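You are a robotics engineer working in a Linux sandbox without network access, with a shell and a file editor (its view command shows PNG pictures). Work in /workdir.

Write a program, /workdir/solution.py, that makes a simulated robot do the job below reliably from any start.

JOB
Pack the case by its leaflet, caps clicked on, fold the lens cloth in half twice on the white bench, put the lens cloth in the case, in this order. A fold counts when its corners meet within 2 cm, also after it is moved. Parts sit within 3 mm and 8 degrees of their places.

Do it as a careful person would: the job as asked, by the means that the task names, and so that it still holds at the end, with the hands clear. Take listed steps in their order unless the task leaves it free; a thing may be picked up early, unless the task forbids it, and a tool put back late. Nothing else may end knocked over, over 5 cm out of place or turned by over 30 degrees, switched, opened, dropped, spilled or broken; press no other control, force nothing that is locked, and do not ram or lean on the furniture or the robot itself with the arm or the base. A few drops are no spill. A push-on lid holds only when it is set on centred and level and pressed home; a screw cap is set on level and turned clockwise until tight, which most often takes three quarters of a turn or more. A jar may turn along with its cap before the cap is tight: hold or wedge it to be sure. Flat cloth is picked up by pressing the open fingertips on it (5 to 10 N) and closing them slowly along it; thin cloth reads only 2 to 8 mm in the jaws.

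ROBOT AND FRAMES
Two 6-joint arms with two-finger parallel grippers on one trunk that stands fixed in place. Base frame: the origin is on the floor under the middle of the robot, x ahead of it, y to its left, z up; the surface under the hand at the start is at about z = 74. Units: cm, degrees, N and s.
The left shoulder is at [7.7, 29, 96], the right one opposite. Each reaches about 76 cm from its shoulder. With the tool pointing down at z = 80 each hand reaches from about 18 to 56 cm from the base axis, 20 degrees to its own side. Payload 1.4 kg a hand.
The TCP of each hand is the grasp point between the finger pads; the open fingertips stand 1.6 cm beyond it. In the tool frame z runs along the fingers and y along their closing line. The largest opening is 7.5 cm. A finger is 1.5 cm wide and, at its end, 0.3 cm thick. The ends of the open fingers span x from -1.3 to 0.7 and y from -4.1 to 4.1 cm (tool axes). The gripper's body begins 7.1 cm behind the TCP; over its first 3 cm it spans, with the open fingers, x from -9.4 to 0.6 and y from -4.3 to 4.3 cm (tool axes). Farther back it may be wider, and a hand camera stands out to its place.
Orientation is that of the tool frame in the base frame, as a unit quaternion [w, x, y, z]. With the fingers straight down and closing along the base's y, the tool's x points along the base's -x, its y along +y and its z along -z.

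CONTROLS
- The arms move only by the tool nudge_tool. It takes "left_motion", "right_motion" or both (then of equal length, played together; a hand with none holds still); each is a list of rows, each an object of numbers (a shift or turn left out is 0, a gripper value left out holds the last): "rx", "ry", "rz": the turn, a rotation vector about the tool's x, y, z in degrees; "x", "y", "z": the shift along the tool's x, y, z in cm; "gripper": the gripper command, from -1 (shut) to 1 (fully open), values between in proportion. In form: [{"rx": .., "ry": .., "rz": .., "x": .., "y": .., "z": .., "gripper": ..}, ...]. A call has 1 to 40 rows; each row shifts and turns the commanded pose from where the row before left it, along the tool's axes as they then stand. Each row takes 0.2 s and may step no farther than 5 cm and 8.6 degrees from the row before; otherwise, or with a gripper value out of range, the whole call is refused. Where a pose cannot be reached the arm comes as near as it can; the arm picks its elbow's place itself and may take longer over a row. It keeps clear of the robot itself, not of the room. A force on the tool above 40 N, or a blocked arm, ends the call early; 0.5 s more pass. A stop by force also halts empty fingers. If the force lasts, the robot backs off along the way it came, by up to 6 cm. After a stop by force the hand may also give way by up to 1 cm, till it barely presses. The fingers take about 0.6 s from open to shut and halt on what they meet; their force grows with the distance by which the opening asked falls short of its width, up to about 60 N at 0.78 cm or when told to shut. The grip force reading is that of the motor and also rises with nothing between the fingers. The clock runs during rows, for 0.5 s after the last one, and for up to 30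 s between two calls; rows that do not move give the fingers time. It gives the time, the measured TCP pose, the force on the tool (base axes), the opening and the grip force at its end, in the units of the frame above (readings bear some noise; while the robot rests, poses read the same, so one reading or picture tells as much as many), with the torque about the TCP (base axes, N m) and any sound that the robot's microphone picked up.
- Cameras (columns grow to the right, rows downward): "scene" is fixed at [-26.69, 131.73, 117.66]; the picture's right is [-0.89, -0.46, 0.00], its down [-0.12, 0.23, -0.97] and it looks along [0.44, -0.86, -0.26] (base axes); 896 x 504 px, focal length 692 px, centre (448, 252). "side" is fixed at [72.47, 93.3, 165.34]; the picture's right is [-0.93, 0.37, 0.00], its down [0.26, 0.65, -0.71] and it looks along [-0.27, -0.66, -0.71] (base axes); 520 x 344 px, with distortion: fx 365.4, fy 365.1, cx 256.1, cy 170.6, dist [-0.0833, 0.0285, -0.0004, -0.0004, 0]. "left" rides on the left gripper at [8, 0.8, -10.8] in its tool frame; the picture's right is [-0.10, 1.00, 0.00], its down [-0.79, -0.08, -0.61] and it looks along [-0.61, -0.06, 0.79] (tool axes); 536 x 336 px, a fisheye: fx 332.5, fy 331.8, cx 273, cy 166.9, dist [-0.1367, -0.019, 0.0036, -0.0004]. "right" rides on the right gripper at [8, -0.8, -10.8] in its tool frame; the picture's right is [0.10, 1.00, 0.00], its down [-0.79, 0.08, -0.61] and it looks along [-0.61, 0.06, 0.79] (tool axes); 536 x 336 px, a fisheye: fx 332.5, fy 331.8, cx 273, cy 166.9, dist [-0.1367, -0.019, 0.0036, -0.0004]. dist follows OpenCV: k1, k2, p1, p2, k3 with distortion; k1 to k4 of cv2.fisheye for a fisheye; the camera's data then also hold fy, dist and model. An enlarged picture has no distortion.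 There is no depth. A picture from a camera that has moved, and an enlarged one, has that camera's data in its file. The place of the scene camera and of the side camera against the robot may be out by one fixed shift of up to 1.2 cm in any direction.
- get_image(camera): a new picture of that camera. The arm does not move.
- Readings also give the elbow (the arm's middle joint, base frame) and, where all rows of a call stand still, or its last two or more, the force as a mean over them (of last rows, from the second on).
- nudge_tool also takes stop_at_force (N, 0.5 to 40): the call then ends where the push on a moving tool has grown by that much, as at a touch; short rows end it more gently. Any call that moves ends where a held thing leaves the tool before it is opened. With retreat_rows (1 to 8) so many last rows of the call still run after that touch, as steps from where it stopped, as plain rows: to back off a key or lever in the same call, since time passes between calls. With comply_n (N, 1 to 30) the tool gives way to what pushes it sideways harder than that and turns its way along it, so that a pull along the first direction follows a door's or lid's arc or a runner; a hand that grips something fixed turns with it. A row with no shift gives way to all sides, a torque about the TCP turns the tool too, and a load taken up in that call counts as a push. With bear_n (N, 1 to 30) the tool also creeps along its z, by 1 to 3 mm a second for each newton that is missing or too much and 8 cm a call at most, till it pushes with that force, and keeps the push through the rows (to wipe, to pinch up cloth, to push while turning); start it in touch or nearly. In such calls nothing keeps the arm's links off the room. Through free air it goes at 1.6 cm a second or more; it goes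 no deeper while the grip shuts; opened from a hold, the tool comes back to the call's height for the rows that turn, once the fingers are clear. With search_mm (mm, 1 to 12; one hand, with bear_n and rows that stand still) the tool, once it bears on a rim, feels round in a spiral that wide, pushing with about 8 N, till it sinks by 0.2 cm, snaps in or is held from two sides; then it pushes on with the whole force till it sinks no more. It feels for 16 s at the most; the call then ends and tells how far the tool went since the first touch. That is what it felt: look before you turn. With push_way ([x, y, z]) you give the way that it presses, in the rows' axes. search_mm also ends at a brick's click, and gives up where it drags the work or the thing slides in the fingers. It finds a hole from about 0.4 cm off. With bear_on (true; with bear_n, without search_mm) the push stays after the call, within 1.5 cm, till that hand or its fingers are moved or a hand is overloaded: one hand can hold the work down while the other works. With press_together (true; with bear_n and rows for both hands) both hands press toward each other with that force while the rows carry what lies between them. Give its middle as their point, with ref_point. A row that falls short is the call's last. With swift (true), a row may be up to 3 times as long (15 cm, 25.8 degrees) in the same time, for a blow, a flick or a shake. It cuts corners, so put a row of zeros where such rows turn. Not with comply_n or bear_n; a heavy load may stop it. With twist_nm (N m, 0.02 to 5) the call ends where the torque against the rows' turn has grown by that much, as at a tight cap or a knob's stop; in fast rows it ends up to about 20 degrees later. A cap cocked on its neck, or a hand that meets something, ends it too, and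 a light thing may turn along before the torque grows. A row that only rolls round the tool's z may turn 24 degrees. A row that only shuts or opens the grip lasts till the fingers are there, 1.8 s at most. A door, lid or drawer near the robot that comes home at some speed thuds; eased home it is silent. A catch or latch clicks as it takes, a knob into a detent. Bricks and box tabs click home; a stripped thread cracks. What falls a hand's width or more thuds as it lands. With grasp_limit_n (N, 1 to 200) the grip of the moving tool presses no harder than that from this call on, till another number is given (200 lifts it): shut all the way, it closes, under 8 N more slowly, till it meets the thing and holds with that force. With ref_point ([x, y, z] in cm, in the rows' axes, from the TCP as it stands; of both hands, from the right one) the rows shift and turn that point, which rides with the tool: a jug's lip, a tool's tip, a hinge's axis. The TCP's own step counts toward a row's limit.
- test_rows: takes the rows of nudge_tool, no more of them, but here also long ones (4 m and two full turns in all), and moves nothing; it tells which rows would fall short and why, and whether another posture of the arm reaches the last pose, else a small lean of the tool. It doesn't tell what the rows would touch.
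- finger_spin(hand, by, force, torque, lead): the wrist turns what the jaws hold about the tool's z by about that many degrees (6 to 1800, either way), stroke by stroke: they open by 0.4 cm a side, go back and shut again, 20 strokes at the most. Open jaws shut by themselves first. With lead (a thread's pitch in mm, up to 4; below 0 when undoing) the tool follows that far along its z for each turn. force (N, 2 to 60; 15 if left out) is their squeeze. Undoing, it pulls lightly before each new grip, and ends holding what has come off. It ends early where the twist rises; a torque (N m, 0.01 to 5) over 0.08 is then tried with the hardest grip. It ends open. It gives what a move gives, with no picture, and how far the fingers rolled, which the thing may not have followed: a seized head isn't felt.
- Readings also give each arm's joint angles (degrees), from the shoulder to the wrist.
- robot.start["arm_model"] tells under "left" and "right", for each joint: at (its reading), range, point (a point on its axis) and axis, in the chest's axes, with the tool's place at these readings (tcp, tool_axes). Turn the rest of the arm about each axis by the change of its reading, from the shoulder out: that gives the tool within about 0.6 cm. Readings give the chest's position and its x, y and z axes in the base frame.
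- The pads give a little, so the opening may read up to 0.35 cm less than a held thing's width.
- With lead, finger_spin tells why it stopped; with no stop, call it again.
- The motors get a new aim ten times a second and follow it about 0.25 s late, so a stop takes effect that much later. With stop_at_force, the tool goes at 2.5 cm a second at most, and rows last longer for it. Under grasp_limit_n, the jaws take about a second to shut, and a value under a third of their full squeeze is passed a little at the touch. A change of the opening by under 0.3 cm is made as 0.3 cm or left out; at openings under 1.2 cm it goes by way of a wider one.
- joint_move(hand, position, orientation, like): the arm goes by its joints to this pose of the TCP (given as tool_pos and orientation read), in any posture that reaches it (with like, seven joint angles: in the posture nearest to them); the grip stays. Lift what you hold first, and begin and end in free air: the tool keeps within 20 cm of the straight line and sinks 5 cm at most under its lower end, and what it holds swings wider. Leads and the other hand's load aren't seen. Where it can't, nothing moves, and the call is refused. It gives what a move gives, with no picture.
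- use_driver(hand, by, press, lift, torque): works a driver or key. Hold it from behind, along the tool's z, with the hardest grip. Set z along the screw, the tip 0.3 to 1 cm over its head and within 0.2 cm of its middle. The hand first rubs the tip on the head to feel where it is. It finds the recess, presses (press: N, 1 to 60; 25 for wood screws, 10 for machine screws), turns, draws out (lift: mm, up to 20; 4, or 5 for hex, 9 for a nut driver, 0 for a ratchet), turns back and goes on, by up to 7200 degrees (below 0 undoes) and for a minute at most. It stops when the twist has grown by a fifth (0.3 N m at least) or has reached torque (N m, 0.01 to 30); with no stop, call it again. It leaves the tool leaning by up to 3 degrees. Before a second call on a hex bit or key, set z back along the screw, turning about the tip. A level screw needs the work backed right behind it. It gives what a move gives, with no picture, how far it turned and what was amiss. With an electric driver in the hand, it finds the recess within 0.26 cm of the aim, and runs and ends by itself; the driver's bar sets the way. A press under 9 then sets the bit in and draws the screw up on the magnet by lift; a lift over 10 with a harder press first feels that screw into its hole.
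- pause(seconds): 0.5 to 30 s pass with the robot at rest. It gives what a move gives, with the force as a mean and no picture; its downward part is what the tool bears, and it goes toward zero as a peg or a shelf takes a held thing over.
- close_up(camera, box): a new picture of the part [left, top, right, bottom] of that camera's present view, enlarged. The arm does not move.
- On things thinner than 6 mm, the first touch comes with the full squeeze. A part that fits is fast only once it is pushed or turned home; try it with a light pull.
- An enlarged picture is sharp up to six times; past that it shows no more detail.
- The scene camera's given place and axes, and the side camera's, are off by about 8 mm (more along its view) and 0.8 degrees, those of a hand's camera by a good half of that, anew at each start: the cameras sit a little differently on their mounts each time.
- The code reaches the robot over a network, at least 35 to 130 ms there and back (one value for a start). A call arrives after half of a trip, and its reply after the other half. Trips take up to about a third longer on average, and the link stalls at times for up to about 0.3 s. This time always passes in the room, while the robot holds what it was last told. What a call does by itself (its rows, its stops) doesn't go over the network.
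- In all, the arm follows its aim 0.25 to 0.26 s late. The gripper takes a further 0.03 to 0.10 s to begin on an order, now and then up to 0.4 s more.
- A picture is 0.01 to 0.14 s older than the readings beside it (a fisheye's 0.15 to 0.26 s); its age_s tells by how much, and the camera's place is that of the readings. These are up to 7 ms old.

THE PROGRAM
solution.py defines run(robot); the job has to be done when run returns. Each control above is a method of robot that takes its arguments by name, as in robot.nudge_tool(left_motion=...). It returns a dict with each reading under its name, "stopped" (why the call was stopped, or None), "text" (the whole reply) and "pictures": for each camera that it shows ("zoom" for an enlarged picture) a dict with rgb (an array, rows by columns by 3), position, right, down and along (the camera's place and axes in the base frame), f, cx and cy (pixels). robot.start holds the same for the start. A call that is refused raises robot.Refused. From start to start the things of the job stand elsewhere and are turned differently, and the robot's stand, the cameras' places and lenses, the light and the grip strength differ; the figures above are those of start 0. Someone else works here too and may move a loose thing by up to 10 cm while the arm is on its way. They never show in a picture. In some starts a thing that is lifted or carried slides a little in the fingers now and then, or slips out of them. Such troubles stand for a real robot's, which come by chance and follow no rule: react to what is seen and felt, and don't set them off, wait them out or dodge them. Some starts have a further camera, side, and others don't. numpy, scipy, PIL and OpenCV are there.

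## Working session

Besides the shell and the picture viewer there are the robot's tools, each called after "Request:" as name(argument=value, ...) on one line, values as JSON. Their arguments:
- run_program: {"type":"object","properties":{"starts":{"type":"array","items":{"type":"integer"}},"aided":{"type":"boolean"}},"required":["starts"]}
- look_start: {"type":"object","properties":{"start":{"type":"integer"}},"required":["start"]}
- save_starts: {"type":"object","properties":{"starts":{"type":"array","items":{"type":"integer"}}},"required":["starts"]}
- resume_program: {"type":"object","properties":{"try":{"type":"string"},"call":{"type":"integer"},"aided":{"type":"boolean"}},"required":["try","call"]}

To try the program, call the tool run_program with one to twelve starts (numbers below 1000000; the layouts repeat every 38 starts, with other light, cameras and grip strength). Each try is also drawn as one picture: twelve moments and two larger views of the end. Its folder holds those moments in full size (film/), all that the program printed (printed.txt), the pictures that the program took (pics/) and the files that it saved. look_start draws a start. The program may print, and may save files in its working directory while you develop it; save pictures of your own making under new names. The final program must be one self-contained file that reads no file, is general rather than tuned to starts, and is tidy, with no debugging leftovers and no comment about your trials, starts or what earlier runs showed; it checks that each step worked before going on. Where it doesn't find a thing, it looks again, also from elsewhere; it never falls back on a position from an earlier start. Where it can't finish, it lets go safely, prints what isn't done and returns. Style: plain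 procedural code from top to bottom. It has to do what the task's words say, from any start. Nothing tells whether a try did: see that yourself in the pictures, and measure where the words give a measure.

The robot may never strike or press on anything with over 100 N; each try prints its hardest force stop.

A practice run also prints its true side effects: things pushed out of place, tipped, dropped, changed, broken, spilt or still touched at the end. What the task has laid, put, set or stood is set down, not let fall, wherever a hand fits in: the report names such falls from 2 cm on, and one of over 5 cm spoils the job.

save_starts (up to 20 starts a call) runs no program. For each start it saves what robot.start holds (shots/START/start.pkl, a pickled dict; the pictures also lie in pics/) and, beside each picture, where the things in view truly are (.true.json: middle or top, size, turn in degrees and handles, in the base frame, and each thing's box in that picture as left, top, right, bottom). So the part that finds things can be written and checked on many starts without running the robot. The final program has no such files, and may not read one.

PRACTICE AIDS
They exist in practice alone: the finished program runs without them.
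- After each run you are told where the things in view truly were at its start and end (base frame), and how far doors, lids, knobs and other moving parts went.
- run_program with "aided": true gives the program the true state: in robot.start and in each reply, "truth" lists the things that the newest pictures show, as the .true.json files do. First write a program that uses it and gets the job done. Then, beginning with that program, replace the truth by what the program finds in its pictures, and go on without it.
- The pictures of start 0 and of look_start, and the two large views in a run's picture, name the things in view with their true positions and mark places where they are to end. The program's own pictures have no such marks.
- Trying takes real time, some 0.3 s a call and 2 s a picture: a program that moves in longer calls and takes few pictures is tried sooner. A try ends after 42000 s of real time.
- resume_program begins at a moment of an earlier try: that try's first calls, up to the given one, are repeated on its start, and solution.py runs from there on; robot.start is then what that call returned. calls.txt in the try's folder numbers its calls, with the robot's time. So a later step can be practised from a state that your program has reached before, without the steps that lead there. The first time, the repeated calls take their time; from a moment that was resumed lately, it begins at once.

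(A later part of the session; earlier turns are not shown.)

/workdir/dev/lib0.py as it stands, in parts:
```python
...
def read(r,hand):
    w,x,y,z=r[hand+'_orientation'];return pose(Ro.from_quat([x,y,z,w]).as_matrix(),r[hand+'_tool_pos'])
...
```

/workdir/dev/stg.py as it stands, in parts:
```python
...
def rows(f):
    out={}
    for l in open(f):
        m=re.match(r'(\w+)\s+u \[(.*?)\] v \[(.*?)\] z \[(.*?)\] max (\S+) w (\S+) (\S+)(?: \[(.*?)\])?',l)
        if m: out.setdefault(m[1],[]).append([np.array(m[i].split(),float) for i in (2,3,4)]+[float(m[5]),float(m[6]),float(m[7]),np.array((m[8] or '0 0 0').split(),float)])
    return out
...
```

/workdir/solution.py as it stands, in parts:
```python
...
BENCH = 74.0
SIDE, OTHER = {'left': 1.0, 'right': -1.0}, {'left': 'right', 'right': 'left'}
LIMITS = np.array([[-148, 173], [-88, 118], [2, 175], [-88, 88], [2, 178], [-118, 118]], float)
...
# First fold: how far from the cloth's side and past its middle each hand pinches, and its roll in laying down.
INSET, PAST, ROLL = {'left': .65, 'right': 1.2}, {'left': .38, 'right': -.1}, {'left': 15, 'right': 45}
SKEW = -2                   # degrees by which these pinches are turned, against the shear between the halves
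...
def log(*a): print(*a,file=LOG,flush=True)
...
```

View /workdir/v/a.png

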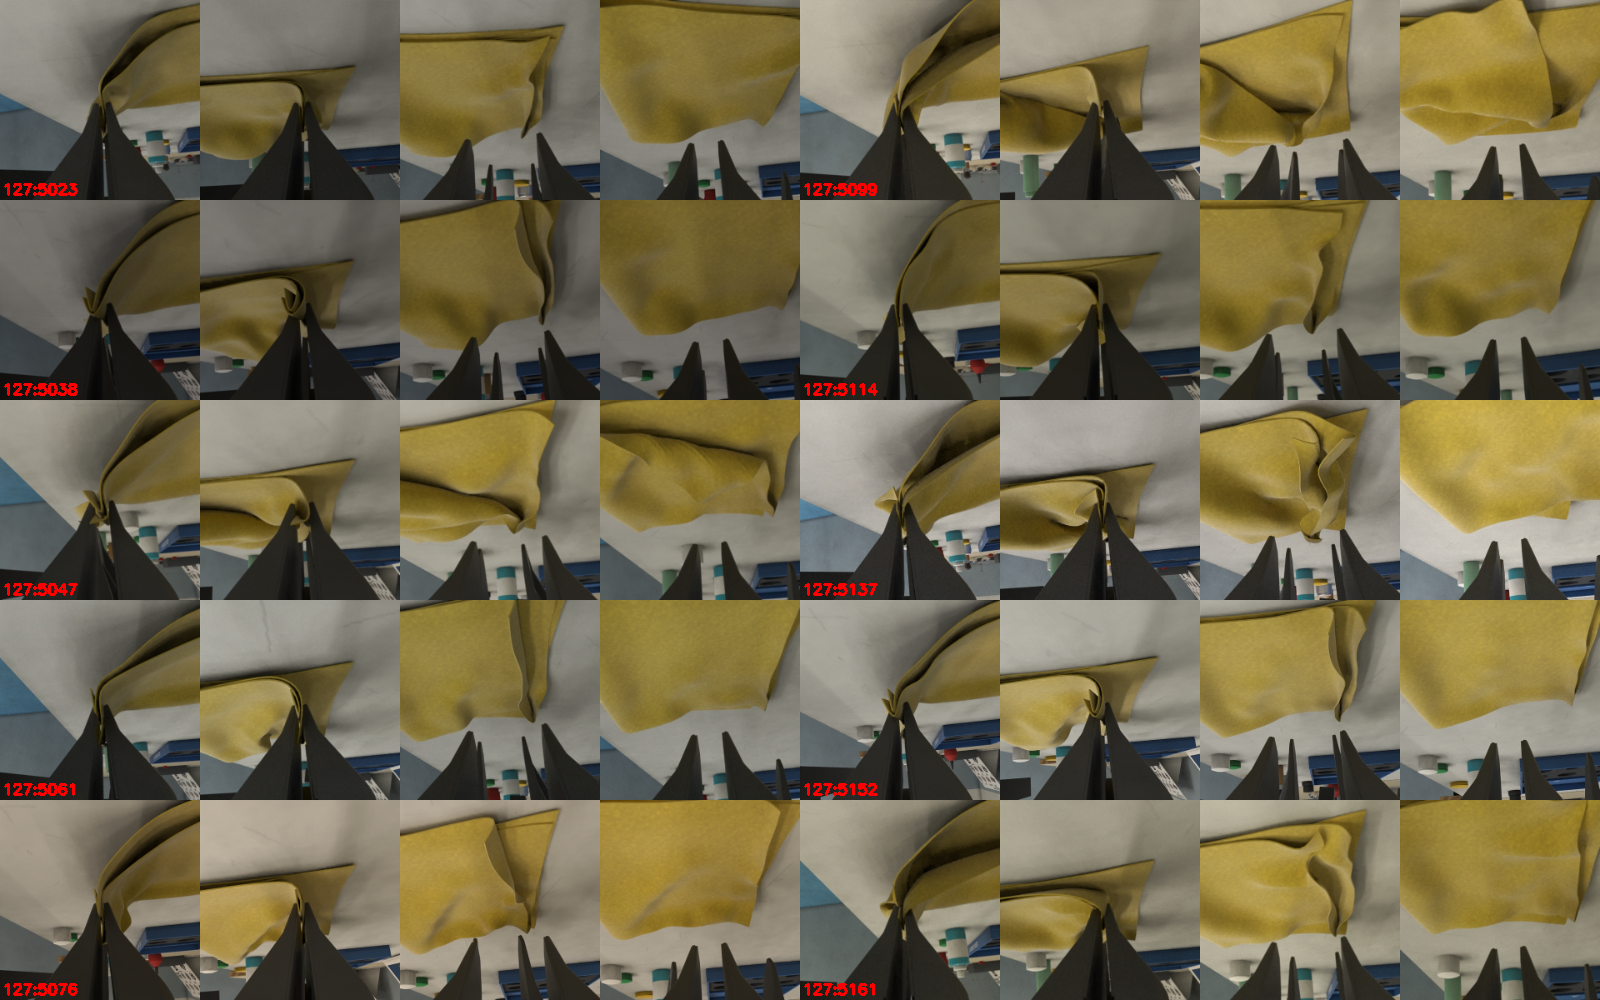

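```bash
cd /workdir/dev; cat > sh.py <<'EOF'
import stg,glob,sys,collections,numpy as np,re
L=collections.defaultdict(list)
for r in range(int(sys.argv[1]),int(sys.argv[2])+1):
    for d in sorted(glob.glob('/workdir/runs/%s_*'%r)):
        try: R=stg.rows(d+'/log.txt')
        except Exception: continue
        if 'shut2' in R and 'landed2' in R:
            u,v,z,m,a,b,*o=R['shut2'][0];U,V,Z,_,_,_,tp=R['landed2'][0]
            mode=('J' if z[1]<1 else 'm' if z[1]<1.6 else 'U')+('j' if z[2]<.45 else 'm' if z[2]<1.45 else 'u')+('!' if a>.65 else '')+('p' if u[0]-u[3]-U[0]+U[3]<-.35 else '')
            res=R['rel2'][0][3] if 'rel2' in R else 0
            L[round(U[1]-U[2],1)].append('%s%s'%(mode,'(%.1f)'%res if r>=124 else ''))
for k in sorted(L): print(k,len(L[k]),' '.join(sorted(L[k])))
EOF
python3 sh.py 107 127; for r in $(seq 100 127); do d=$(ls -d ../runs/${r}_* | head -1); echo "$r $(grep -h '^SKEW' $d/solution.py | cut -c1-12) $(grep -h '^INSET' $d/solution.py | cut -c1-100) $(cat ../runs/${r}_*/printed.txt | grep -o 'shear [-0-9.]* [-0-9.]*' | awk '{printf "%s ", $3}')"; done | sed "s/INSET, PAST, ROLL = //; s/'left': //g; s/'right': //g"; grep -v '^  ' ../runs/127_start5123/log.txt | cut -c1-200 | head -30
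```

```text
-2.6 1 mj(7.0)
-1.1 1 Jm
-0.7 1 Jj
-0.3 6 Jjp Jm Jm Jm Jm(1.3) Jup
-0.2 3 Jm Jm(2.9) Um
-0.1 3 Jm Jm mm
0.0 3 Jj Jjp Jm
0.1 7 Jj Jj Jj Jj Jj(1.3) Jj(1.5) Jjp
0.2 15 Jj Jj Jj Jj Jj Jj Jj Jj Jj Jj Jj Jj Jj Jj(1.5) Jm(1.2)
0.3 25 Jj Jj Jj Jj Jj Jj Jj Jj Jj Jj Jj Jj Jj Jj Jj Jj Jj Jj Jj Jj(1.5) Jj(1.6) Jj(1.6) Jjp Jjp mjp
0.4 33 Jj Jj Jj Jj Jj Jj Jj Jj Jj Jj Jj Jj Jj Jj Jj Jj Jj Jj Jj Jj Jj(1.2) Jj(1.4) Jj(1.4) Jj(1.4) Jj(1.5) Jj(1.5) Jjp Jjp Jjp Jjp Uj Um!(2.0) Um!(9.8)
0.5 25 Jj Jj Jj Jj Jj Jj Jj Jj Jj Jj Jj Jj Jj(1.3) Jj(1.6) Jj(1.6) Jj(1.9) Jjp Jjp Jjp(7.7) Uj Uj Uj(2.1) Ujp Ump mj
0.6 25 Jj Jj Jj Jj Jj Jj Jj(1.9) Jjp Jm Jm Uj Uj Uj! Uj! Uj(1.7) Uj(2.1) Uj(2.4) Um! Um! Ump Ump Uu(0.7) Uu(0.7) mjp mjp
0.7 19 Jjp Jmp Uj Uj Uj Uj Uj Uj Uj Uj! Ujp Um! Um! Um(7.4) mj mj(2.8) mm(1.8) mmp(1.5) mmp(3.6)
0.8 4 Jj Uj mj(2.4) mm
1.0 1 Ujp
1.4 2 Ump mu
1.6 1 mj
1.7 2 Jj Uj
1.8 1 Uj
2.8 1 Jj
100  INSET = 1.2                 # how far from the cloth's side the fingertips pinch -0.8 -0.7 -0.3 -0.5 -0.4 -0.3 
101  INSET = 1.2                 # how far from the cloth's side the fingertips pinch -0.4 -0.4 -0.3 -0.5 -0.9 -0.3 -0.4 -0.7 
102  INSET = 1.2                 # how far from the cloth's side the fingertips pinch -0.3 -0.8 -0.5 -0.9 -0.6 -0.5 -0.5 -0.5 -0.2 
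103  INSET = 1.2                 # how far from the cloth's side the fingertips pinch -0.6 -0.8 -0.4 -0.6 -0.5 -0.5 -0.6 -0.5 -0.4 
104  INSET = 1.2                 # how far from the cloth's side the fingertips pinch -1.3 -0.9 -0.6 -0.4 -0.5 -2.0 -0.4 -0.7 -0.8 -0.3 
105  INSET = 1.2                 # how far from the cloth's side the fingertips pinch 
106  INSET = 1.2                 # how far from the cloth's side the fingertips pinch -0.7 -1.4 -0.5 -0.5 -0.8 -0.6 -0.1 -0.5 -0.4 -0.4 
107  INSET = 1.2                 # how far from the cloth's side the fingertips pinch -0.5 -0.6 -0.6 -0.4 -0.5 -0.4 -1.7 -0.7 -0.7 -0.4 -0.7 -0.6 
108 SKEW, DRIFT  INSET = 1.2                 # how far from the cloth's side the fingertips pinch -0.5 -0.4 -2.8 0.3 -1.4 0.3 0.1 -0.4 -0.8 -0.7 -0.8 -1.0 
109 SKEW, DRIFT  INSET = 1.2                 # how far from the cloth's side the fingertips pinch -0.2 -0.6 -0.4 -0.7 -0.4 -0.4 -0.4 -0.7 -0.6 -0.6 -0.7 -0.5 
110 SKEW = -2 INSET = 1.2                 # how far from the cloth's side the fingertips pinch -0.7 1.1 -0.5 -0.4 -0.1 -0.8 -0.3 -0.2 -0.4 -0.4 -0.3 -0.4 
111 SKEW = -2    INSET = 1.2                 # how far from the cloth's side the fingertips pinch 
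112 SKEW = -2    INSET = 1.2                 # how far from the cloth's side the fingertips pinch -0.7 -0.3 -0.3 -0.5 -0.6 -0.3 -0.7 -0.6 -0.0 -0.5 -0.5 -0.5 
113 SKEW = -2    INSET = 1.2                 # how far from the cloth's side the fingertips pinch 0.1 0.7 -0.3 0.3 -0.0 -0.3 0.1 -0.4 -0.3 -0.0 -0.7 -0.3 
114 SKEW = -2    INSET = 1.2                 # how far from the cloth's side the fingertips pinch 
115 SKEW = -2    INSET = 1.2                 # how far from the cloth's side the fingertips pinch 
116 SKEW = -2    INSET = 1.2                 # how far from the cloth's side the fingertips pinch 
117 SKEW = -2    {.65, 1.2}, {.07, -.13}, {15, -1.7 -0.6 -0.4 -0.4 -1.4 -0.5 -0.2 -0.1 -0.6 -0.1 -0.6 -0.2 
118 SKEW = -2    {.65, 1.2}, {.07, -.13}, {15, -0.4 -0.4 -1.6 -0.6 -1.8 -0.2 -0.3 0.2 -0.3 -0.6 -0.3 -0.3 
119 SKEW = -2    {.65, 1.2}, {.45, -.13}, {15, 0.3 -0.3 -0.2 0.3 -0.4 -0.2 -0.1 -0.4 0.1 -0.2 -0.3 
120 SKEW = -2    {.65, 1.2}, {.45, -.13}, {15, -0.5 -0.7 -0.2 -0.5 -0.5 -0.3 -0.5 -0.2 -0.5 -0.3 -0.3 -0.6 
121 SKEW = -2    {.65, 1.2}, {.45, -.13}, {15, -0.5 -0.3 -0.4 -0.5 -0.3 -0.6 -0.5 -0.3 -0.2 -0.7 -0.4 -0.2 
122 SKEW = -2    {.65, 1.2}, {.45, -.13}, {15, 
123 SKEW = -2    {.65, 1.2}, {.25, 0}, {15, 45 -0.4 -0.6 -0.6 -0.4 -0.2 -0.5 -0.6 -0.4 -0.6 -0.7 -0.4 -0.3 
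124 SKEW = -2    {.65, 1.2}, {.38, -.1}, {15,  -0.3 -0.6 -0.4 -0.5 -0.4 -0.5 -0.5 -0.1 -0.3 -0.7 -0.2 0.2 
125 SKEW = -2    {.65, 1.2}, {.38, -.1}, {15,  -0.3 -0.4 -0.7 -0.4 -0.5 -0.4 -0.7 -0.6 -0.4 -0.2 0.3 -0.2 
126 SKEW = -2    {.65, 1.2}, {.38, -.1}, {15,  
127 SKEW = -2    {.65, 1.2}, {.38, -.1}, {15,  -0.6 -0.5 -0.4 -0.6 -0.6 -0.5 -0.7 -0.6 2.6 -0.7 -0.4 -0.8 
STAGE PACKED call 30 58.6 157 None
cost reach the cloth with both hands 0.4
aim near (array([60.56, 10.58]), 93.33385062217712, 28.014772415161133, 28.148040771484375) [52.5 11. ] 90 34.5
cost slide the cloth into reach -16.7
aim slide left (array([60.56, 10.58]), 93.33385062217712, 28.014772415161133, 28.148040771484375) [52.5 11. ] 90 [-9.55  7.97] [-5.2   0.84] [-1.66  0.33]
cost reach the cloth with both hands 0.4
aim near (array([55.65, 13.05]), 99.1966552734375, 27.913339614868164, 28.949846267700195) [52.5 11. ] 90 34.5
cost slide the cloth into reach -12.3
aim slide left (array([55.65, 13.05]), 99.1966552734375, 27.913339614868164, 28.949846267700195) [52.5 11. ] 90 [-8.   -9.86] [-2.81  0.45] [-0.49  0.29]
cost reach the cloth with both hands -1.6
aim near (array([53.21, 11.76]), 95.86960029602051, 29.04754066467285, 28.243370056152344) [53.21 11.76] 95.86960029602051 34.5
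STAGE FLAT call 63 145.3 272 (array([53.21, 11.76]), 95.86960029602051, 29.04754066467285, 28.243370056152344)
cost lay down the folded cloth 0.6
cost look at the cloth 0.5
aim right [68.84 -0.68] [40.67 -3.47] -0.047937956545001124
cost look at the cloth 0.5
aim left [65.14 26.52] [37.44 23.94] 1.2703158319250587
fold [51.    6.24] 0 [-12.  35.   0.] [ 0. 15.  0.]
STAGE STRIP call 101 249.1 533 (array([51.59, 11.28]), 91.21887516975403, 14.964585304260254, 28.940147399902344)
strip   u [25.5 -2.6  0.  28. ] v [ 2.4 -0.4  0.  -2.8] z [0.1 0.1 0.1 0.1] max 30.7 w 7.5 7.46 [ -0.3 -10.8  16.8] 101
cost fold the strip 0.5
aim leans [ 0. 35.  0.] [ 0. 40.  0.]
cost look at the cloth 0.7
aim right [37.28  3.5 ] [37.19  5.24]
cost look at the cloth 0.9
aim left [36.96 18.46] [36.64 19.5 ]
landed2 u [25.5 -2.6  0.  28. ] v [ 2.4 -0.4  0.  -2.8] z [0.1 0.1 0.1 0.1] max 30.7 w 5.88 5.86 [-2.  -3.  -0.3] 114
shut2   u [25.2 -0.9  0.1 27.8] v [ 2.5 -2.  -0.7 -2.8] z [0.1 1.  0.1 0.2] max 28.7 w 0.38 0.38 [ 0.7 -3.4 -0.2] 120
aim behind 0.67 0.0
lifted2 u [25.2 -0.4 -0.2 27.8] v [ 2.5 -1.6 -0.6 -2.8] z [0.1 4.6 0.1 0.2] max 28.6 w 0.38 0.38 [ 1.2 -3.4  3.6] 123
```

```bash
cd /workdir/dev; cat > sh2.py <<'EOF'
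import stg,glob,sys,collections,numpy as np,re
O=[]
for r in range(int(sys.argv[1]),int(sys.argv[2])+1):
    for d in sorted(glob.glob('/workdir/runs/%s_*'%r)):
        try: R=stg.rows(d+'/log.txt')
        except Exception: continue
        if 'shut2' in R and 'landed2' in R and 'rel2' in R:
            u,v,z,m,a,b,*o=R['shut2'][0];U,V,Z,_,_,_,tp=R['landed2'][0];s=U[1]-U[2]
            if s<.15:
                t='%+.1f %s:%s L%d gap %s | z %.1f %.1f w %.2f'%(s,r,d[-4:],int(d[-4:])%38,stg.f(V[0]-V[3],V[1]-V[2]),z[1],z[2],a)
                u,v,z,m,*o=R['rel2'][0]
                O.append((s,t+' | 03 %s 12 %s P %s z %.1f %.1f = %.1f'%(stg.f(u[0]-u[3],v[0]-v[3]),stg.f(u[1]-u[2],v[1]-v[2]),stg.f((u[1]+u[2]-u[0]-u[3])/2,(v[1]+v[2]-v[0]-v[3])/2),z[1],z[2],m)))
for s,t in sorted(O): print(t)
EOF
python3 sh2.py 110 127; cat > sh3.py <<'EOF'
import stg,glob,sys,collections,numpy as np,re
O=[]
for r in (119,120,121,123,124,125,127):
    for d in sorted(glob.glob('/workdir/runs/%s_*'%r)):
        try: R=stg.rows(d+'/log.txt');t=open(d+'/log.txt').read()
        except Exception: continue
        if 'strip' in R:
            U,V,*_=R['strip'][0]
            f=re.findall(r'^fold (.*)$',t,re.M)[-1];fl=re.findall(r'STAGE FLAT.*array\(\[(.*?)\]\), ([\d.]+)',t)[-1]
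            O.append('L%02d %d s %s g %s | flat %s %.0f -> %s'%(int(d[-4:])%38,r,stg.f(U[1]-U[2]),stg.f(V[0]-V[3],V[1]-V[2]),np.array(eval(fl[0])).round(),float(fl[1]),re.sub(r'\s+',' ',f).replace('. ',' ').replace('.]',']').replace('[ ','[')))
print('\n'.join(sorted(O)))
EOF
python3 sh3.py
```

```text
-2.6 127:5123 L31 gap +5.2 -.4 | z 1.0 0.1 w 0.38 | 03 -3.1 +5.3 12 +2.6 +.2 P -1.9 +2.7 z 1.4 0.3 = 7.0
-1.1 110:3421 L1 gap +3.6 -.4 | z 0.5 1.4 w 0.21 | 03 -1.3 +3.8 12 +1.4 -.2 P +.1 +2.1 z 1.0 0.6 = 4.3
-0.7 113:3689 L3 gap -.6 -2.4 | z 0.1 0.0 w 0.22 | 03 -.6 -.7 12 +1.8 -1.5 P -.3 +.0 z 1.2 1.1 = 2.4
-0.3 113:3692 L6 gap +1.4 -.3 | z 0.7 0.6 w 0.30 | 03 -.4 +1.4 12 +1.7 -.6 P -.8 +1.7 z 0.9 0.2 = 3.3
-0.3 119:4310 L16 gap +1.9 +.3 | z 0.8 1.6 w 0.23 | 03 -.4 +3.0 12 +1.1 -.4 P -.7 +2.3 z 1.2 0.3 = 4.3
-0.3 119:4316 L22 gap -.1 -1.2 | z 0.5 0.3 w 0.21 | 03 -1.2 +1.8 12 +2.2 -2.3 P +.6 +2.0 z 1.1 1.0 = 4.4
-0.3 125:4477 L31 gap +1.1 -.1 | z 0.6 1.2 w 0.32 | 03 +.3 +1.2 12 +1.0 -.3 P -.3 -.3 z 1.1 0.4 = 1.3
-0.2 113:3705 L19 gap +.9 -.2 | z 1.7 1.1 w 0.18 | 03 -.1 +1.1 12 +1.3 -1.1 P +.2 -1.1 z 0.5 0.6 = 2.4
-0.2 118:4275 L19 gap +.6 -.4 | z 0.7 1.3 w 0.20 | 03 +.6 +.8 12 +.9 +.1 P -.1 +.0 z 1.5 0.6 = 1.6
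-0.2 124:4407 L37 gap +.8 -.2 | z 0.9 1.0 w 0.34 | 03 +.3 +.8 12 +.8 -.6 P +.5 -1.9 z 1.4 1.2 = 2.9
-0.1 113:3686 L0 gap +.8 -.3 | z 0.5 1.3 w 0.19 | 03 -.1 +.8 12 +1.0 -1.2 P -.5 +1.1 z 1.0 0.2 = 2.3
-0.1 119:4325 L31 gap +.0 -.3 | z 1.0 1.3 w 0.35 | 03 -.3 +.4 12 +.5 -.3 P +.6 +.3 z 1.5 1.6 = 1.7
+0.0 112:3602 L30 gap +.9 -.3 | z 0.9 0.2 w 0.29 | 03 -1.2 +2.4 12 +1.6 +.2 P +.0 +2.1 z 1.2 1.3 = 3.8
+0.0 113:3695 L9 gap +.6 -.2 | z 0.7 1.3 w 0.34 | 03 +.3 +.5 12 +.3 -.2 P +.0 -.5 z 0.9 0.8 = 1.1
+0.0 113:3716 L30 gap +1.0 -.2 | z 0.9 0.2 w 0.45 | 03 +.2 +1.0 12 +1.1 -.5 P -.4 +1.2 z 1.1 1.2 = 2.3
+0.1 110:3426 L6 gap +1.5 +.0 | z 0.6 0.0 w 0.47 | 03 +.3 +1.4 12 +1.2 -.1 P +.2 +1.3 z 0.8 1.4 = 2.5
+0.1 117:4246 L28 gap +.7 -.3 | z 0.4 0.1 w 0.29 | 03 +.8 +.7 12 +.9 -.4 P +.2 +.1 z 1.2 1.3 = 1.5
+0.1 117:4251 L33 gap +.3 -.3 | z 0.5 0.1 w 0.43 | 03 +.6 +.0 12 -.1 -.5 P +.9 -2.1 z 0.7 1.0 = 2.7
+0.1 119:4322 L28 gap +.8 +.2 | z 0.7 0.1 w 0.47 | 03 +.0 +2.3 12 +1.7 -.2 P -.2 +1.9 z 0.9 1.5 = 3.6
+0.1 121:4407 L37 gap +.8 -.2 | z 0.2 0.0 w 0.47 | 03 +.7 +.8 12 +.8 -.3 P +.1 +.5 z 1.0 1.3 = 1.6
+0.1 124:4398 L28 gap +.9 -.2 | z 0.4 0.1 w 0.46 | 03 +.5 +.8 12 +.7 -.3 P -.4 +.1 z 0.9 1.3 = 1.5
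+0.1 125:4479 L33 gap +.2 -.1 | z 0.3 0.1 w 0.48 | 03 +.3 +.3 12 +.2 -.1 P +.2 +.5 z 0.9 1.2 = 1.3
L04 120 s +.5 g +.3 -.3 | flat [46. 26.] 88 -> [47.18 7.84] -10 [0 35 0] [0 15 0]
L04 121 s +.5 g +.3 +.1 | flat [46. 26.] 88 -> [47.16 7.72] -10 [0 35 0] [0 15 0]
L04 123 s +.4 g +.3 +.1 | flat [46. 26.] 88 -> [46.75 13.77] 0 [0 35 0] [0 15 0]
L04 124 s +.3 g +.5 +.1 | flat [46. 26.] 87 -> [47.4 7.68] -10 [0 35 0] [0 15 0]
L04 125 s +.4 g +.3 -.1 | flat [46. 26.] 87 -> [47.16 9.24] -10 [0 35 0] [0 15 0]
L07 120 s +.7 g -.2 -.2 | flat [51. 13.] 80 -> [48.17 10.8 ] -10 [12 25 0] [0 15 0]
L07 121 s +.3 g +.2 -.3 | flat [51. 12.] 81 -> [46.25 15.05] 0 [0 25 0] [0 15 0]
L07 123 s +.6 g +.2 +.0 | flat [51. 13.] 79 -> [46 14.97] 0 [12 25 0] [0 15 0]
L07 124 s +.6 g -.2 -1.1 | flat [51. 13.] 81 -> [48.18 10.85] -10 [12 25 0] [0 15 0]
L07 125 s +.7 g +.7 -.3 | flat [51. 13.] 79 -> [46 15.05] 0 [12 25 0] [0 15 0]
L07 127 s +.6 g +.2 -.8 | flat [51. 13.] 81 -> [48.42 10.79] -10 [12 25 0] [0 15 0]
L07 127 s +.6 g +.5 +.1 | flat [51. 13.] 80 -> [46 15.21] 0 [12 25 0] [0 15 0]
L07 127 s +.7 g +.1 +.4 | flat [51. 13.] 80 -> [47.92 10.79] -10 [12 25 0] [0 15 0]
L07 127 s +.7 g -.2 +.0 | flat [51. 13.] 80 -> [48.13 10.58] -10 [12 25 0] [0 15 0]
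L09 120 s +.2 g +.3 -.1 | flat [46. 21.] 95 -> [47.75 6.15] 0 [-12 25 0] [0 15 0]
L09 121 s +.4 g +.8 +.2 | flat [45. 21.] 97 -> [46 13.66] 0 [0 35 0] [0 15 0]
L09 123 s +.6 g -.2 -.1 | flat [46. 21.] 96 -> [47.5 6.14] 0 [0 35 0] [0 15 0]
L09 124 s +.4 g +.0 -.2 | flat [46. 21.] 95 -> [47.5 6.1] 0 [0 35 0] [0 15 0]
L09 125 s +.4 g +.0 -.1 | flat [46. 23.] 96 -> [47.5 6.19] 0 [0 35 0] [0 15 0]
L11 120 s +.5 g -.3 -.2 | flat [51. 21.] 79 -> [47.5 7.74] 0 [0 35 0] [0 15 0]
L11 121 s +.5 g +.2 -.2 | flat [51. 21.] 79 -> [47 7.71] 0 [0 35 0] [0 15 0]
L11 123 s +.4 g +.3 -.2 | flat [51. 21.] 79 -> [47 7.63] 0 [0 35 0] [0 15 0]
L11 124 s +.5 g +.0 +.0 | flat [50. 21.] 79 -> [47 6.19] 0 [0 35 0] [0 15 0]
L11 125 s +.5 g +.1 -.1 | flat [51. 21.] 79 -> [47 7.73] 0 [0 35 0] [0 15 0]
L16 119 s -.3 g +1.9 +.3 | flat [43. 19.] 94 -> [44.16 4.95] 20 [0 25 0] [0 15 0]
L16 120 s +.5 g -.1 -.1 | flat [44. 19.] 95 -> [46.75 8.97] 0 [0 25 0] [0 15 0]
L16 121 s +.3 g +.5 +.1 | flat [44. 19.] 95 -> [47 9.17] 0 [0 25 0] [0 15 0]
L16 123 s +.2 g +.5 -.1 | flat [44. 19.] 95 -> [47 9.21] 0 [0 25 0] [0 15 0]
L16 124 s +.4 g +.2 -.2 | flat [44. 19.] 95 -> [47 9.24] 0 [0 25 0] [0 15 0]
L16 125 s +.4 g +.3 -.2 | flat [43. 19.] 94 -> [47.25 9.21] 0 [0 25 0] [0 15 0]
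L18 119 s +.3 g +.0 -.4 | flat [48. 19.] 93 -> [47.5 15.15] 0 [-12 25 0] [0 15 0]
L21 119 s +.2 g +.8 +.0 | flat [44. 24.] 98 -> [43.63 14.01] 20 [0 35 0] [0 15 0]
L22 119 s -.3 g -.1 -1.2 | flat [46. 17.] 103 -> [47.5 9.21] 0 [-12 25 0] [0 15 0]
L22 120 s +.3 g +.4 -.1 | flat [46. 17.] 103 -> [47 13.66] 0 [0 35 0] [0 15 0]
L22 121 s +.6 g +.2 -.2 | flat [45. 18.] 104 -> [47.5 13.74] 0 [0 35 0] [0 15 0]
L22 123 s +.5 g +.0 -.2 | flat [46. 17.] 103 -> [47.5 13.61] 0 [0 35 0] [0 15 0]
L22 124 s +.5 g +.1 -.1 | flat [45. 17.] 103 -> [47.5 13.61] 0 [0 35 0] [0 15 0]
L22 125 s +.7 g -.2 +.0 | flat [45. 17.] 103 -> [47.5 13.72] 0 [0 35 0] [0 15 0]
L22 127 s +.4 g +.3 -.1 | flat [46. 18.] 102 -> [47.5 13.7] 0 [0 35 0] [0 15 0]
L22 127 s +.5 g +.0 +.0 | flat [46. 18.] 104 -> [47.5 13.62] 0 [0 35 0] [0 15 0]
L22 127 s +.6 g +.1 +.1 | flat [46. 18.] 104 -> [48.4 10.71] -10 [0 35 0] [0 15 0]
L22 127 s +.6 g +.6 -1.4 | flat [45. 18.] 103 -> [47.75 13.72] 0 [0 35 0] [0 15 0]
L26 119 s +.4 g +.4 -.1 | flat [45. 15.] 99 -> [44.67 4.91] 20 [0 25 0] [0 15 0]
L26 120 s +.5 g +.2 +.0 | flat [45. 15.] 99 -> [48 10.56] 0 [0 25 0] [0 15 0]
L26 121 s +.5 g +.0 -.0 | flat [44. 15.] 100 -> [47.5 10.6] 0 [0 25 0] [0 15 0]
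L26 123 s +.6 g +.0 +.0 | flat [45. 15.] 99 -> [47.5 10.68] 0 [0 25 0] [0 15 0]
L26 124 s +.5 g +.0 +.0 | flat [45. 15.] 99 -> [47.75 10.67] 0 [0 25 0] [0 15 0]
L26 125 s +.6 g -.3 -.1 | flat [45. 15.] 100 -> [47.5 10.58] 0 [0 25 0] [0 15 0]
L27 119 s +.2 g +.2 -.6 | flat [44. 31.] 86 -> [45.93 13.87] -10 [-12 40 0] [0 15 0]
L28 119 s +.1 g +.8 +.2 | flat [37. 15.] 98 -> [43.93 9.39] 20 [0 25 0] [0 15 0]
L28 120 s +.2 g +.7 -.1 | flat [37. 15.] 98 -> [44.16 7.95] 20 [0 25 0] [0 15 0]
L28 121 s +.3 g +.6 -.0 | flat [37. 15.] 98 -> [43.93 6.38] 20 [0 25 0] [0 15 0]
L28 123 s +.4 g +.5 -.2 | flat [37. 15.] 98 -> [46.75 13.6 ] 0 [0 25 0] [0 15 0]
L28 124 s +.1 g +.9 -.2 | flat [37. 15.] 98 -> [46.75 13.6 ] 0 [0 25 0] [0 15 0]
L28 125 s +.4 g +.5 -.0 | flat [37. 15.] 98 -> [43.91 7.94] 20 [0 25 0] [0 15 0]
L30 119 s +.4 g +.5 -.5 | flat [45. 16.] 106 -> [44.41 4.94] 20 [-12 25 0] [0 5 0]
L30 120 s +.5 g -.1 -.2 | flat [46. 16.] 109 -> [47.25 6.23] 0 [-12 35 0] [0 5 0]
L30 121 s +.2 g +.2 -.5 | flat [46. 16.] 110 -> [47.25 9.14] 0 [-12 40 0] [0 5 0]
L30 123 s +.6 g -.8 -.5 | flat [46. 16.] 109 -> [47 9.14] 0 [-12 35 0] [0 5 0]
L30 124 s +.3 g -.1 -.4 | flat [46. 16.] 109 -> [47.25 9.19] 0 [-12 40 0] [0 5 0]
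L30 125 s +.2 g +.2 -.3 | flat [46. 16.] 108 -> [47.25 9.08] 0 [-12 35 0] [0 5 0]
L31 119 s -.1 g +.0 -.3 | flat [54. 10.] 94 -> [51 4.65] 0 [-12 25 0] [0 15 0]
L31 120 s +.3 g -.4 -.4 | flat [54. 12.] 94 -> [51 6.19] 0 [-12 35 0] [0 15 0]
L31 121 s +.7 g -.1 -.1 | flat [54. 12.] 97 -> [51 6.15] 0 [-12 40 0] [0 15 0]
L31 123 s +.7 g -.5 -.3 | flat [52. 12.] 93 -> [51 6.22] 0 [0 35 0] [0 15 0]
L31 124 s +.7 g -.5 -.1 | flat [53. 12.] 92 -> [51 9.26] 0 [0 35 0] [0 15 0]
L31 125 s -.3 g +1.1 -.1 | flat [55. 14.] 99 -> [51 9.21] 0 [-24 35 0] [0 15 0]
L31 127 s +.4 g +.1 -.1 | flat [52. 11.] 94 -> [51 9.19] 0 [0 35 0] [0 15 0]
L31 127 s +.5 g +.1 -.1 | flat [52. 13.] 95 -> [51.25 9.33] 0 [0 40 0] [0 15 0]
L31 127 s +.8 g -.4 +.0 | flat [53. 12.] 95 -> [51 6.32] 0 [0 35 0] [0 15 0]
L31 127 s -2.6 g +5.2 -.4 | flat [53. 12.] 96 -> [51 6.24] 0 [-12 35 0] [0 15 0]
L32 119 s +.2 g +.0 -.2 | flat [49. 22.] 102 -> [50.5 10.64] 0 [-12 40 0] [0 15 0]
L33 119 s +.3 g +.0 -.2 | flat [47. 18.] 102 -> [47.75 9.24] 0 [-24 25 0] [0 15 0]
L33 120 s +.3 g +.3 -.1 | flat [48. 20.] 96 -> [47.75 3.36] 0 [0 35 0] [0 15 0]
L33 121 s +.4 g -.1 -.3 | flat [46. 16.] 104 -> [47.75 3.07] 0 [0 35 0] [0 15 0]
L33 123 s +.4 g -.5 -.5 | flat [47. 18.] 106 -> [47.5 6.17] 0 [-12 35 0] [0 15 0]
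L33 124 s +.2 g +.3 -.3 | flat [48. 18.] 105 -> [47.5 3.16] 0 [-12 35 0] [0 15 0]
L33 125 s +.2 g +.2 -.1 | flat [48. 19.] 105 -> [47.75 6.14] 0 [-12 35 0] [0 15 0]
L34 120 s +.6 g -.3 -.1 | flat [51. 20.] 90 -> [50.17 15.31] -10 [0 35 0] [0 15 0]
L37 121 s +.2 g +.8 -.2 | flat [42. 21.] 76 -> [44.91 12.43] 20 [0 25 0] [0 15 0]
L37 123 s +.3 g +1.1 -.1 | flat [41. 22.] 77 -> [44.95 12.34] 20 [0 25 0] [0 15 0]
L37 124 s -.2 g +.8 -.2 | flat [41. 21.] 77 -> [45.16 10.94] 20 [-12 25 0] [0 15 0]
L37 125 s +.3 g +.6 -.0 | flat [42. 22.] 77 -> [45.13 11.01] 20 [0 25 0] [0 15 0]
```

```bash
cd /workdir/dev; cat dbg.py | head -70; for r in 108 109; do grep -h '^SKEW' $(ls -d ../runs/${r}_* | head -1)/solution.py; done; cat p3.py | sed -n 1,140p
```

```text
import pickle,os,time,traceback,inspect,sys
np.set_printoptions(precision=2,suppress=True,linewidth=180)
LOG=open('log.txt','w');VIEWS=[];CALLS=[]
def log(*a): print(*a,file=LOG,flush=True)
def begin(robot):
    W.update({'robot':robot,'reply':robot.start,'scene':{},'offset':{h:np.zeros(6) for h in SIDE},'drift':{h:np.zeros(3) for h in SIDE},'mount':{h:np.eye(4) for h in SIDE},'command':{},'sag':{h:np.zeros(6) for h in SIDE},'squeeze':{h:200 for h in SIDE},'heard':'','whites':{h:[] for h in SIDE},'open view':{},'active':None,'lost':{},'missed':[],'clicked':set(),'cloth':[],'front':20})
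def pack_view(v):
    v={k:a for k,a in v.items() if k not in('free','hulls')};v['image']=cv2.imencode('.jpg',(v['image']*v['white']).round().astype(np.uint8),[cv2.IMWRITE_JPEG_QUALITY,96,cv2.IMWRITE_JPEG_SAMPLING_FACTOR,cv2.IMWRITE_JPEG_SAMPLING_FACTOR_444])[1];return v
def who(k=2): return sys._getframe(k).f_code.co_name
_make_view=make_view
def make_view(*a):
    v=_make_view(*a);v['id']=len(VIEWS);v['scene']=dict(W['scene']);v['n']=len(CALLS);VIEWS.append(pack_view(v));CALLS.append(None);return v
_call=call
def call(tool_name,**a):
    r=_call(tool_name,**a);CALLS.append({k:v for k,v in r.items() if k not in('pictures','truth')})
    extra=[l for l in r['text'].split('\n') if l.strip() and not l.startswith(('left_','right_','chest','time_s','left joints allow','right joints allow','stops so far'))]
    if r['stopped'] or extra: log('   !',len(CALLS),r['stopped'],' '.join(extra)[:200])
    return r
def dump():
    pickle.dump((VIEWS,{k:W[k] for k in W if k in('scene','offset','mount','drift','cloth','front','whites','clicked','lost','sag')},CALLS),open('d.pkl','wb'))
SKEW, DRIFT = 0, 0
SKEW, DRIFT = 0, 0
# ---------------------------------------------------------------- moving the arms

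SLACK = np.array([.15, .9, .3, .45, .45, .4])       # degrees by which each joint trails its command
STIFFNESS = np.array([1.4, 1.4, 1.4, .175, .175, .175])     # N m per degree


def call(tool_name, **arguments):
    try:
        W['reply'] = getattr(W['robot'], tool_name)(**arguments)
    except W['robot'].Refused as refusal:
        raise Trouble('the robot refused a move: %s' % refusal)
    W['heard'] += ' '.join(line for line in W['reply']['text'].split('\n') if line.startswith('heard'))
    return W['reply']


def path_to(A, B, step=3.0, turn=6.0, least=1):
    """Poses along the straight way from A to B, without A."""
    v = between(A, B)
    n = max(least, int(np.ceil(max(norm(v[:3]) / step, norm(v[3:]) / turn))))
    return [A @ twist(v * k / n) for k in range(1, n + 1)]


def paths_to(starts, ends, step=3.0, turn=6.0):
    """Straight ways for each hand in ends, all with the same number of poses."""
    n = max(len(path_to(starts[hand], T, step, turn)) for hand, T in ends.items())
    return {hand: path_to(starts[hand], T, step, turn, n) for hand, T in ends.items()}


def send(angles, widths=None, **how):
    """Commands each hand through its list of joint angles; tells whether all rows ran."""
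    poses, grips = {hand: [W['command'][hand]] for hand in angles}, []
    for i, row in enumerate(zip(*angles.values())):
        ways = paths_to({hand: way[-1] for hand, way in poses.items()},
                        {hand: forward(hand, q) for hand, q in zip(angles, row)}, 4.9, 8.4)
        for hand, way in ways.items():
            poses[hand] += way
        grips += [{} if widths is None else {'gripper': float(min(2 * widths[i] / FULL_OPEN - 1, 1))}] * len(way)
    for i in range(0, len(grips), 40):
        rows = {hand + '_motion': [dict(zip(('x', 'y', 'z', 'rx', 'ry', 'rz'), map(float, between(A, B))), **grip)
                                   for A, B, grip in zip(way[i:], way[i + 1:], grips[i:i + 40])]
                for hand, way in poses.items()}
        reply = call('nudge_tool', **rows, **how, grasp_limit_n=max(W['squeeze'][hand] for hand in angles))
        for hand, way in poses.items():
            W['command'][hand] = way[:i + 41][-1]
            if read_joints(hand)[2] < 16:       # an elbow that is past straight doesn't come back by itself
                anchor(hand, W['command'][hand])
            elif reply['stopped'] or how or 'out of reach' in reply['text'] or hand in W['adrift']:
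                anchor(hand, read_pose(hand))
        if reply['stopped']:
            for hand in SIDE.keys() - poses:        # a stop also cancels the command of a hand at rest
                anchor(hand, W['command'][hand])
            return False
    return True


def learn_sag(hand, before):
    """Updates the middle of each joint's dead band from a move in free air that began at these angles."""
    q, sag = read_joints(hand), W['sag'][hand]
    lag = joints_for(hand, W['command'][hand]) - q
    found = np.where(abs(q - before) > .12, lag - SLACK * np.sign(q - before), np.clip(sag, lag - SLACK, lag + SLACK))
    W['sag'][hand] = np.clip(sag + .3 * (found - sag), -1.5, 1.5)


def within_limits(q):
    """The nearest joint angles that are safe; an arm that is too short still points the same way."""
    bend = np.clip(27 - q[2], 0, 13)
    return np.clip(q - [0, bend / 2, 0, bend / 2, 0, 0], LIMITS[:, 0] + [1, 1, 25, 1, 1, 1], LIMITS[:, 1] - 1)


def motor_angles(hand, T):
    """What the joints read when the tool really is at the pose, or as near to it as they go."""
    q = real = within_limits(joints_for(hand, T))
    for _ in range(4):
        q = within_limits(real - joint_error(hand, steering(hand, q)))
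    return q


def anchor(hand, command):
    """Commands a pose by the joints, after which the commanded pose is known exactly; if refused, it is adrift."""
    W['command'][hand] = command
    W['adrift'].add(hand)
    with contextlib.suppress(Trouble):
        call('joint_move', hand=hand, position=command[:3, 3].tolist(), like=np.insert(joints_for(hand, command), 2, 0).tolist(),
             orientation=np.roll(Rotation.from_matrix(command[:3, :3]).as_quat(), 1).tolist())
        W['adrift'].remove(hand)


def follow(ways, width=None, **how):
    """Runs each hand along its list of poses, each joint's command leading by its dead band."""
    angles = {}
    for hand, poses in ways.items():
        q = np.array([read_joints(hand)] + [motor_angles(hand, T) for T in poses])
        angles[hand] = q[1:] + W['sag'][hand] + SLACK * np.tanh(np.diff(q, axis=0) / .05)
    return send(angles, None if width is None else np.broadcast_to(width, len(poses)), **how)


def glide(hand, T, step=3.0, width=None):
    return follow({hand: path_to(tool_now(hand), T, step, 2.5 * step)}, width)


def set_fingers(hand, widths):
    """Runs the fingers through the widths while the arm's command stays."""
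    return send({hand: [joints_for(hand, W['command'][hand])] * len(widths)}, widths)


def miss_of(hand, goal, grip):
    """Shift and turn (base axes) still needed to bring the frame grip, which rides on the tool, to the goal."""
    now = tool_now(hand) @ grip
    v = between(now, goal)
    return np.r_[now[:3, :3] @ v[:3], now[:3, :3] @ v[3:]]


def settle(hand, goal, grip=np.eye(4), within=(.1, .1, .2, 1.5, 1.5, 3), tries=8):
    """Brings the frame grip to the goal although the joints stick and slip, by moving few of them at a time."""
    extra = np.zeros(6)
    for _ in range(tries):
        miss = miss_of(hand, goal, grip) / within
        if max(norm(miss[:2]), *abs(miss[2:])) < 1:
            return True
        q = read_joints(hand)
        now = tool_now(hand)
        J = jacobian(hand, joints_for(hand, now), shift(*(now @ grip)[:3, 3])) / np.array(within)[:, None]
        options = []
        for subset in range(1, 64):
            moving = np.array([subset >> i & 1 for i in range(6)], bool)
            K = J * moving
            step = np.linalg.solve(K.T @ K + .05 * np.eye(6), K.T @ miss)
            step = np.sign(step) * np.maximum(abs(step), np.minimum(SLACK, .3))
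            options.append((((miss - K @ step) ** 2).sum() + ((K * np.minimum(SLACK, .3) / 2) ** 2).sum(), step))
        step = min(options, key=lambda option: option[0])[1]
        if not send({hand: [q + step + W['sag'][hand] + np.sign(step) * (SLACK + extra)]}):
            return False
        learn_sag(hand, q)
        stuck = (step != 0) & ((read_joints(hand) - q) * np.sign(step) < .12)
        extra = np.where(stuck, np.minimum(extra + .1, .6), 0)
    return False


# ---------------------------------------------------------------- keeping clear
```

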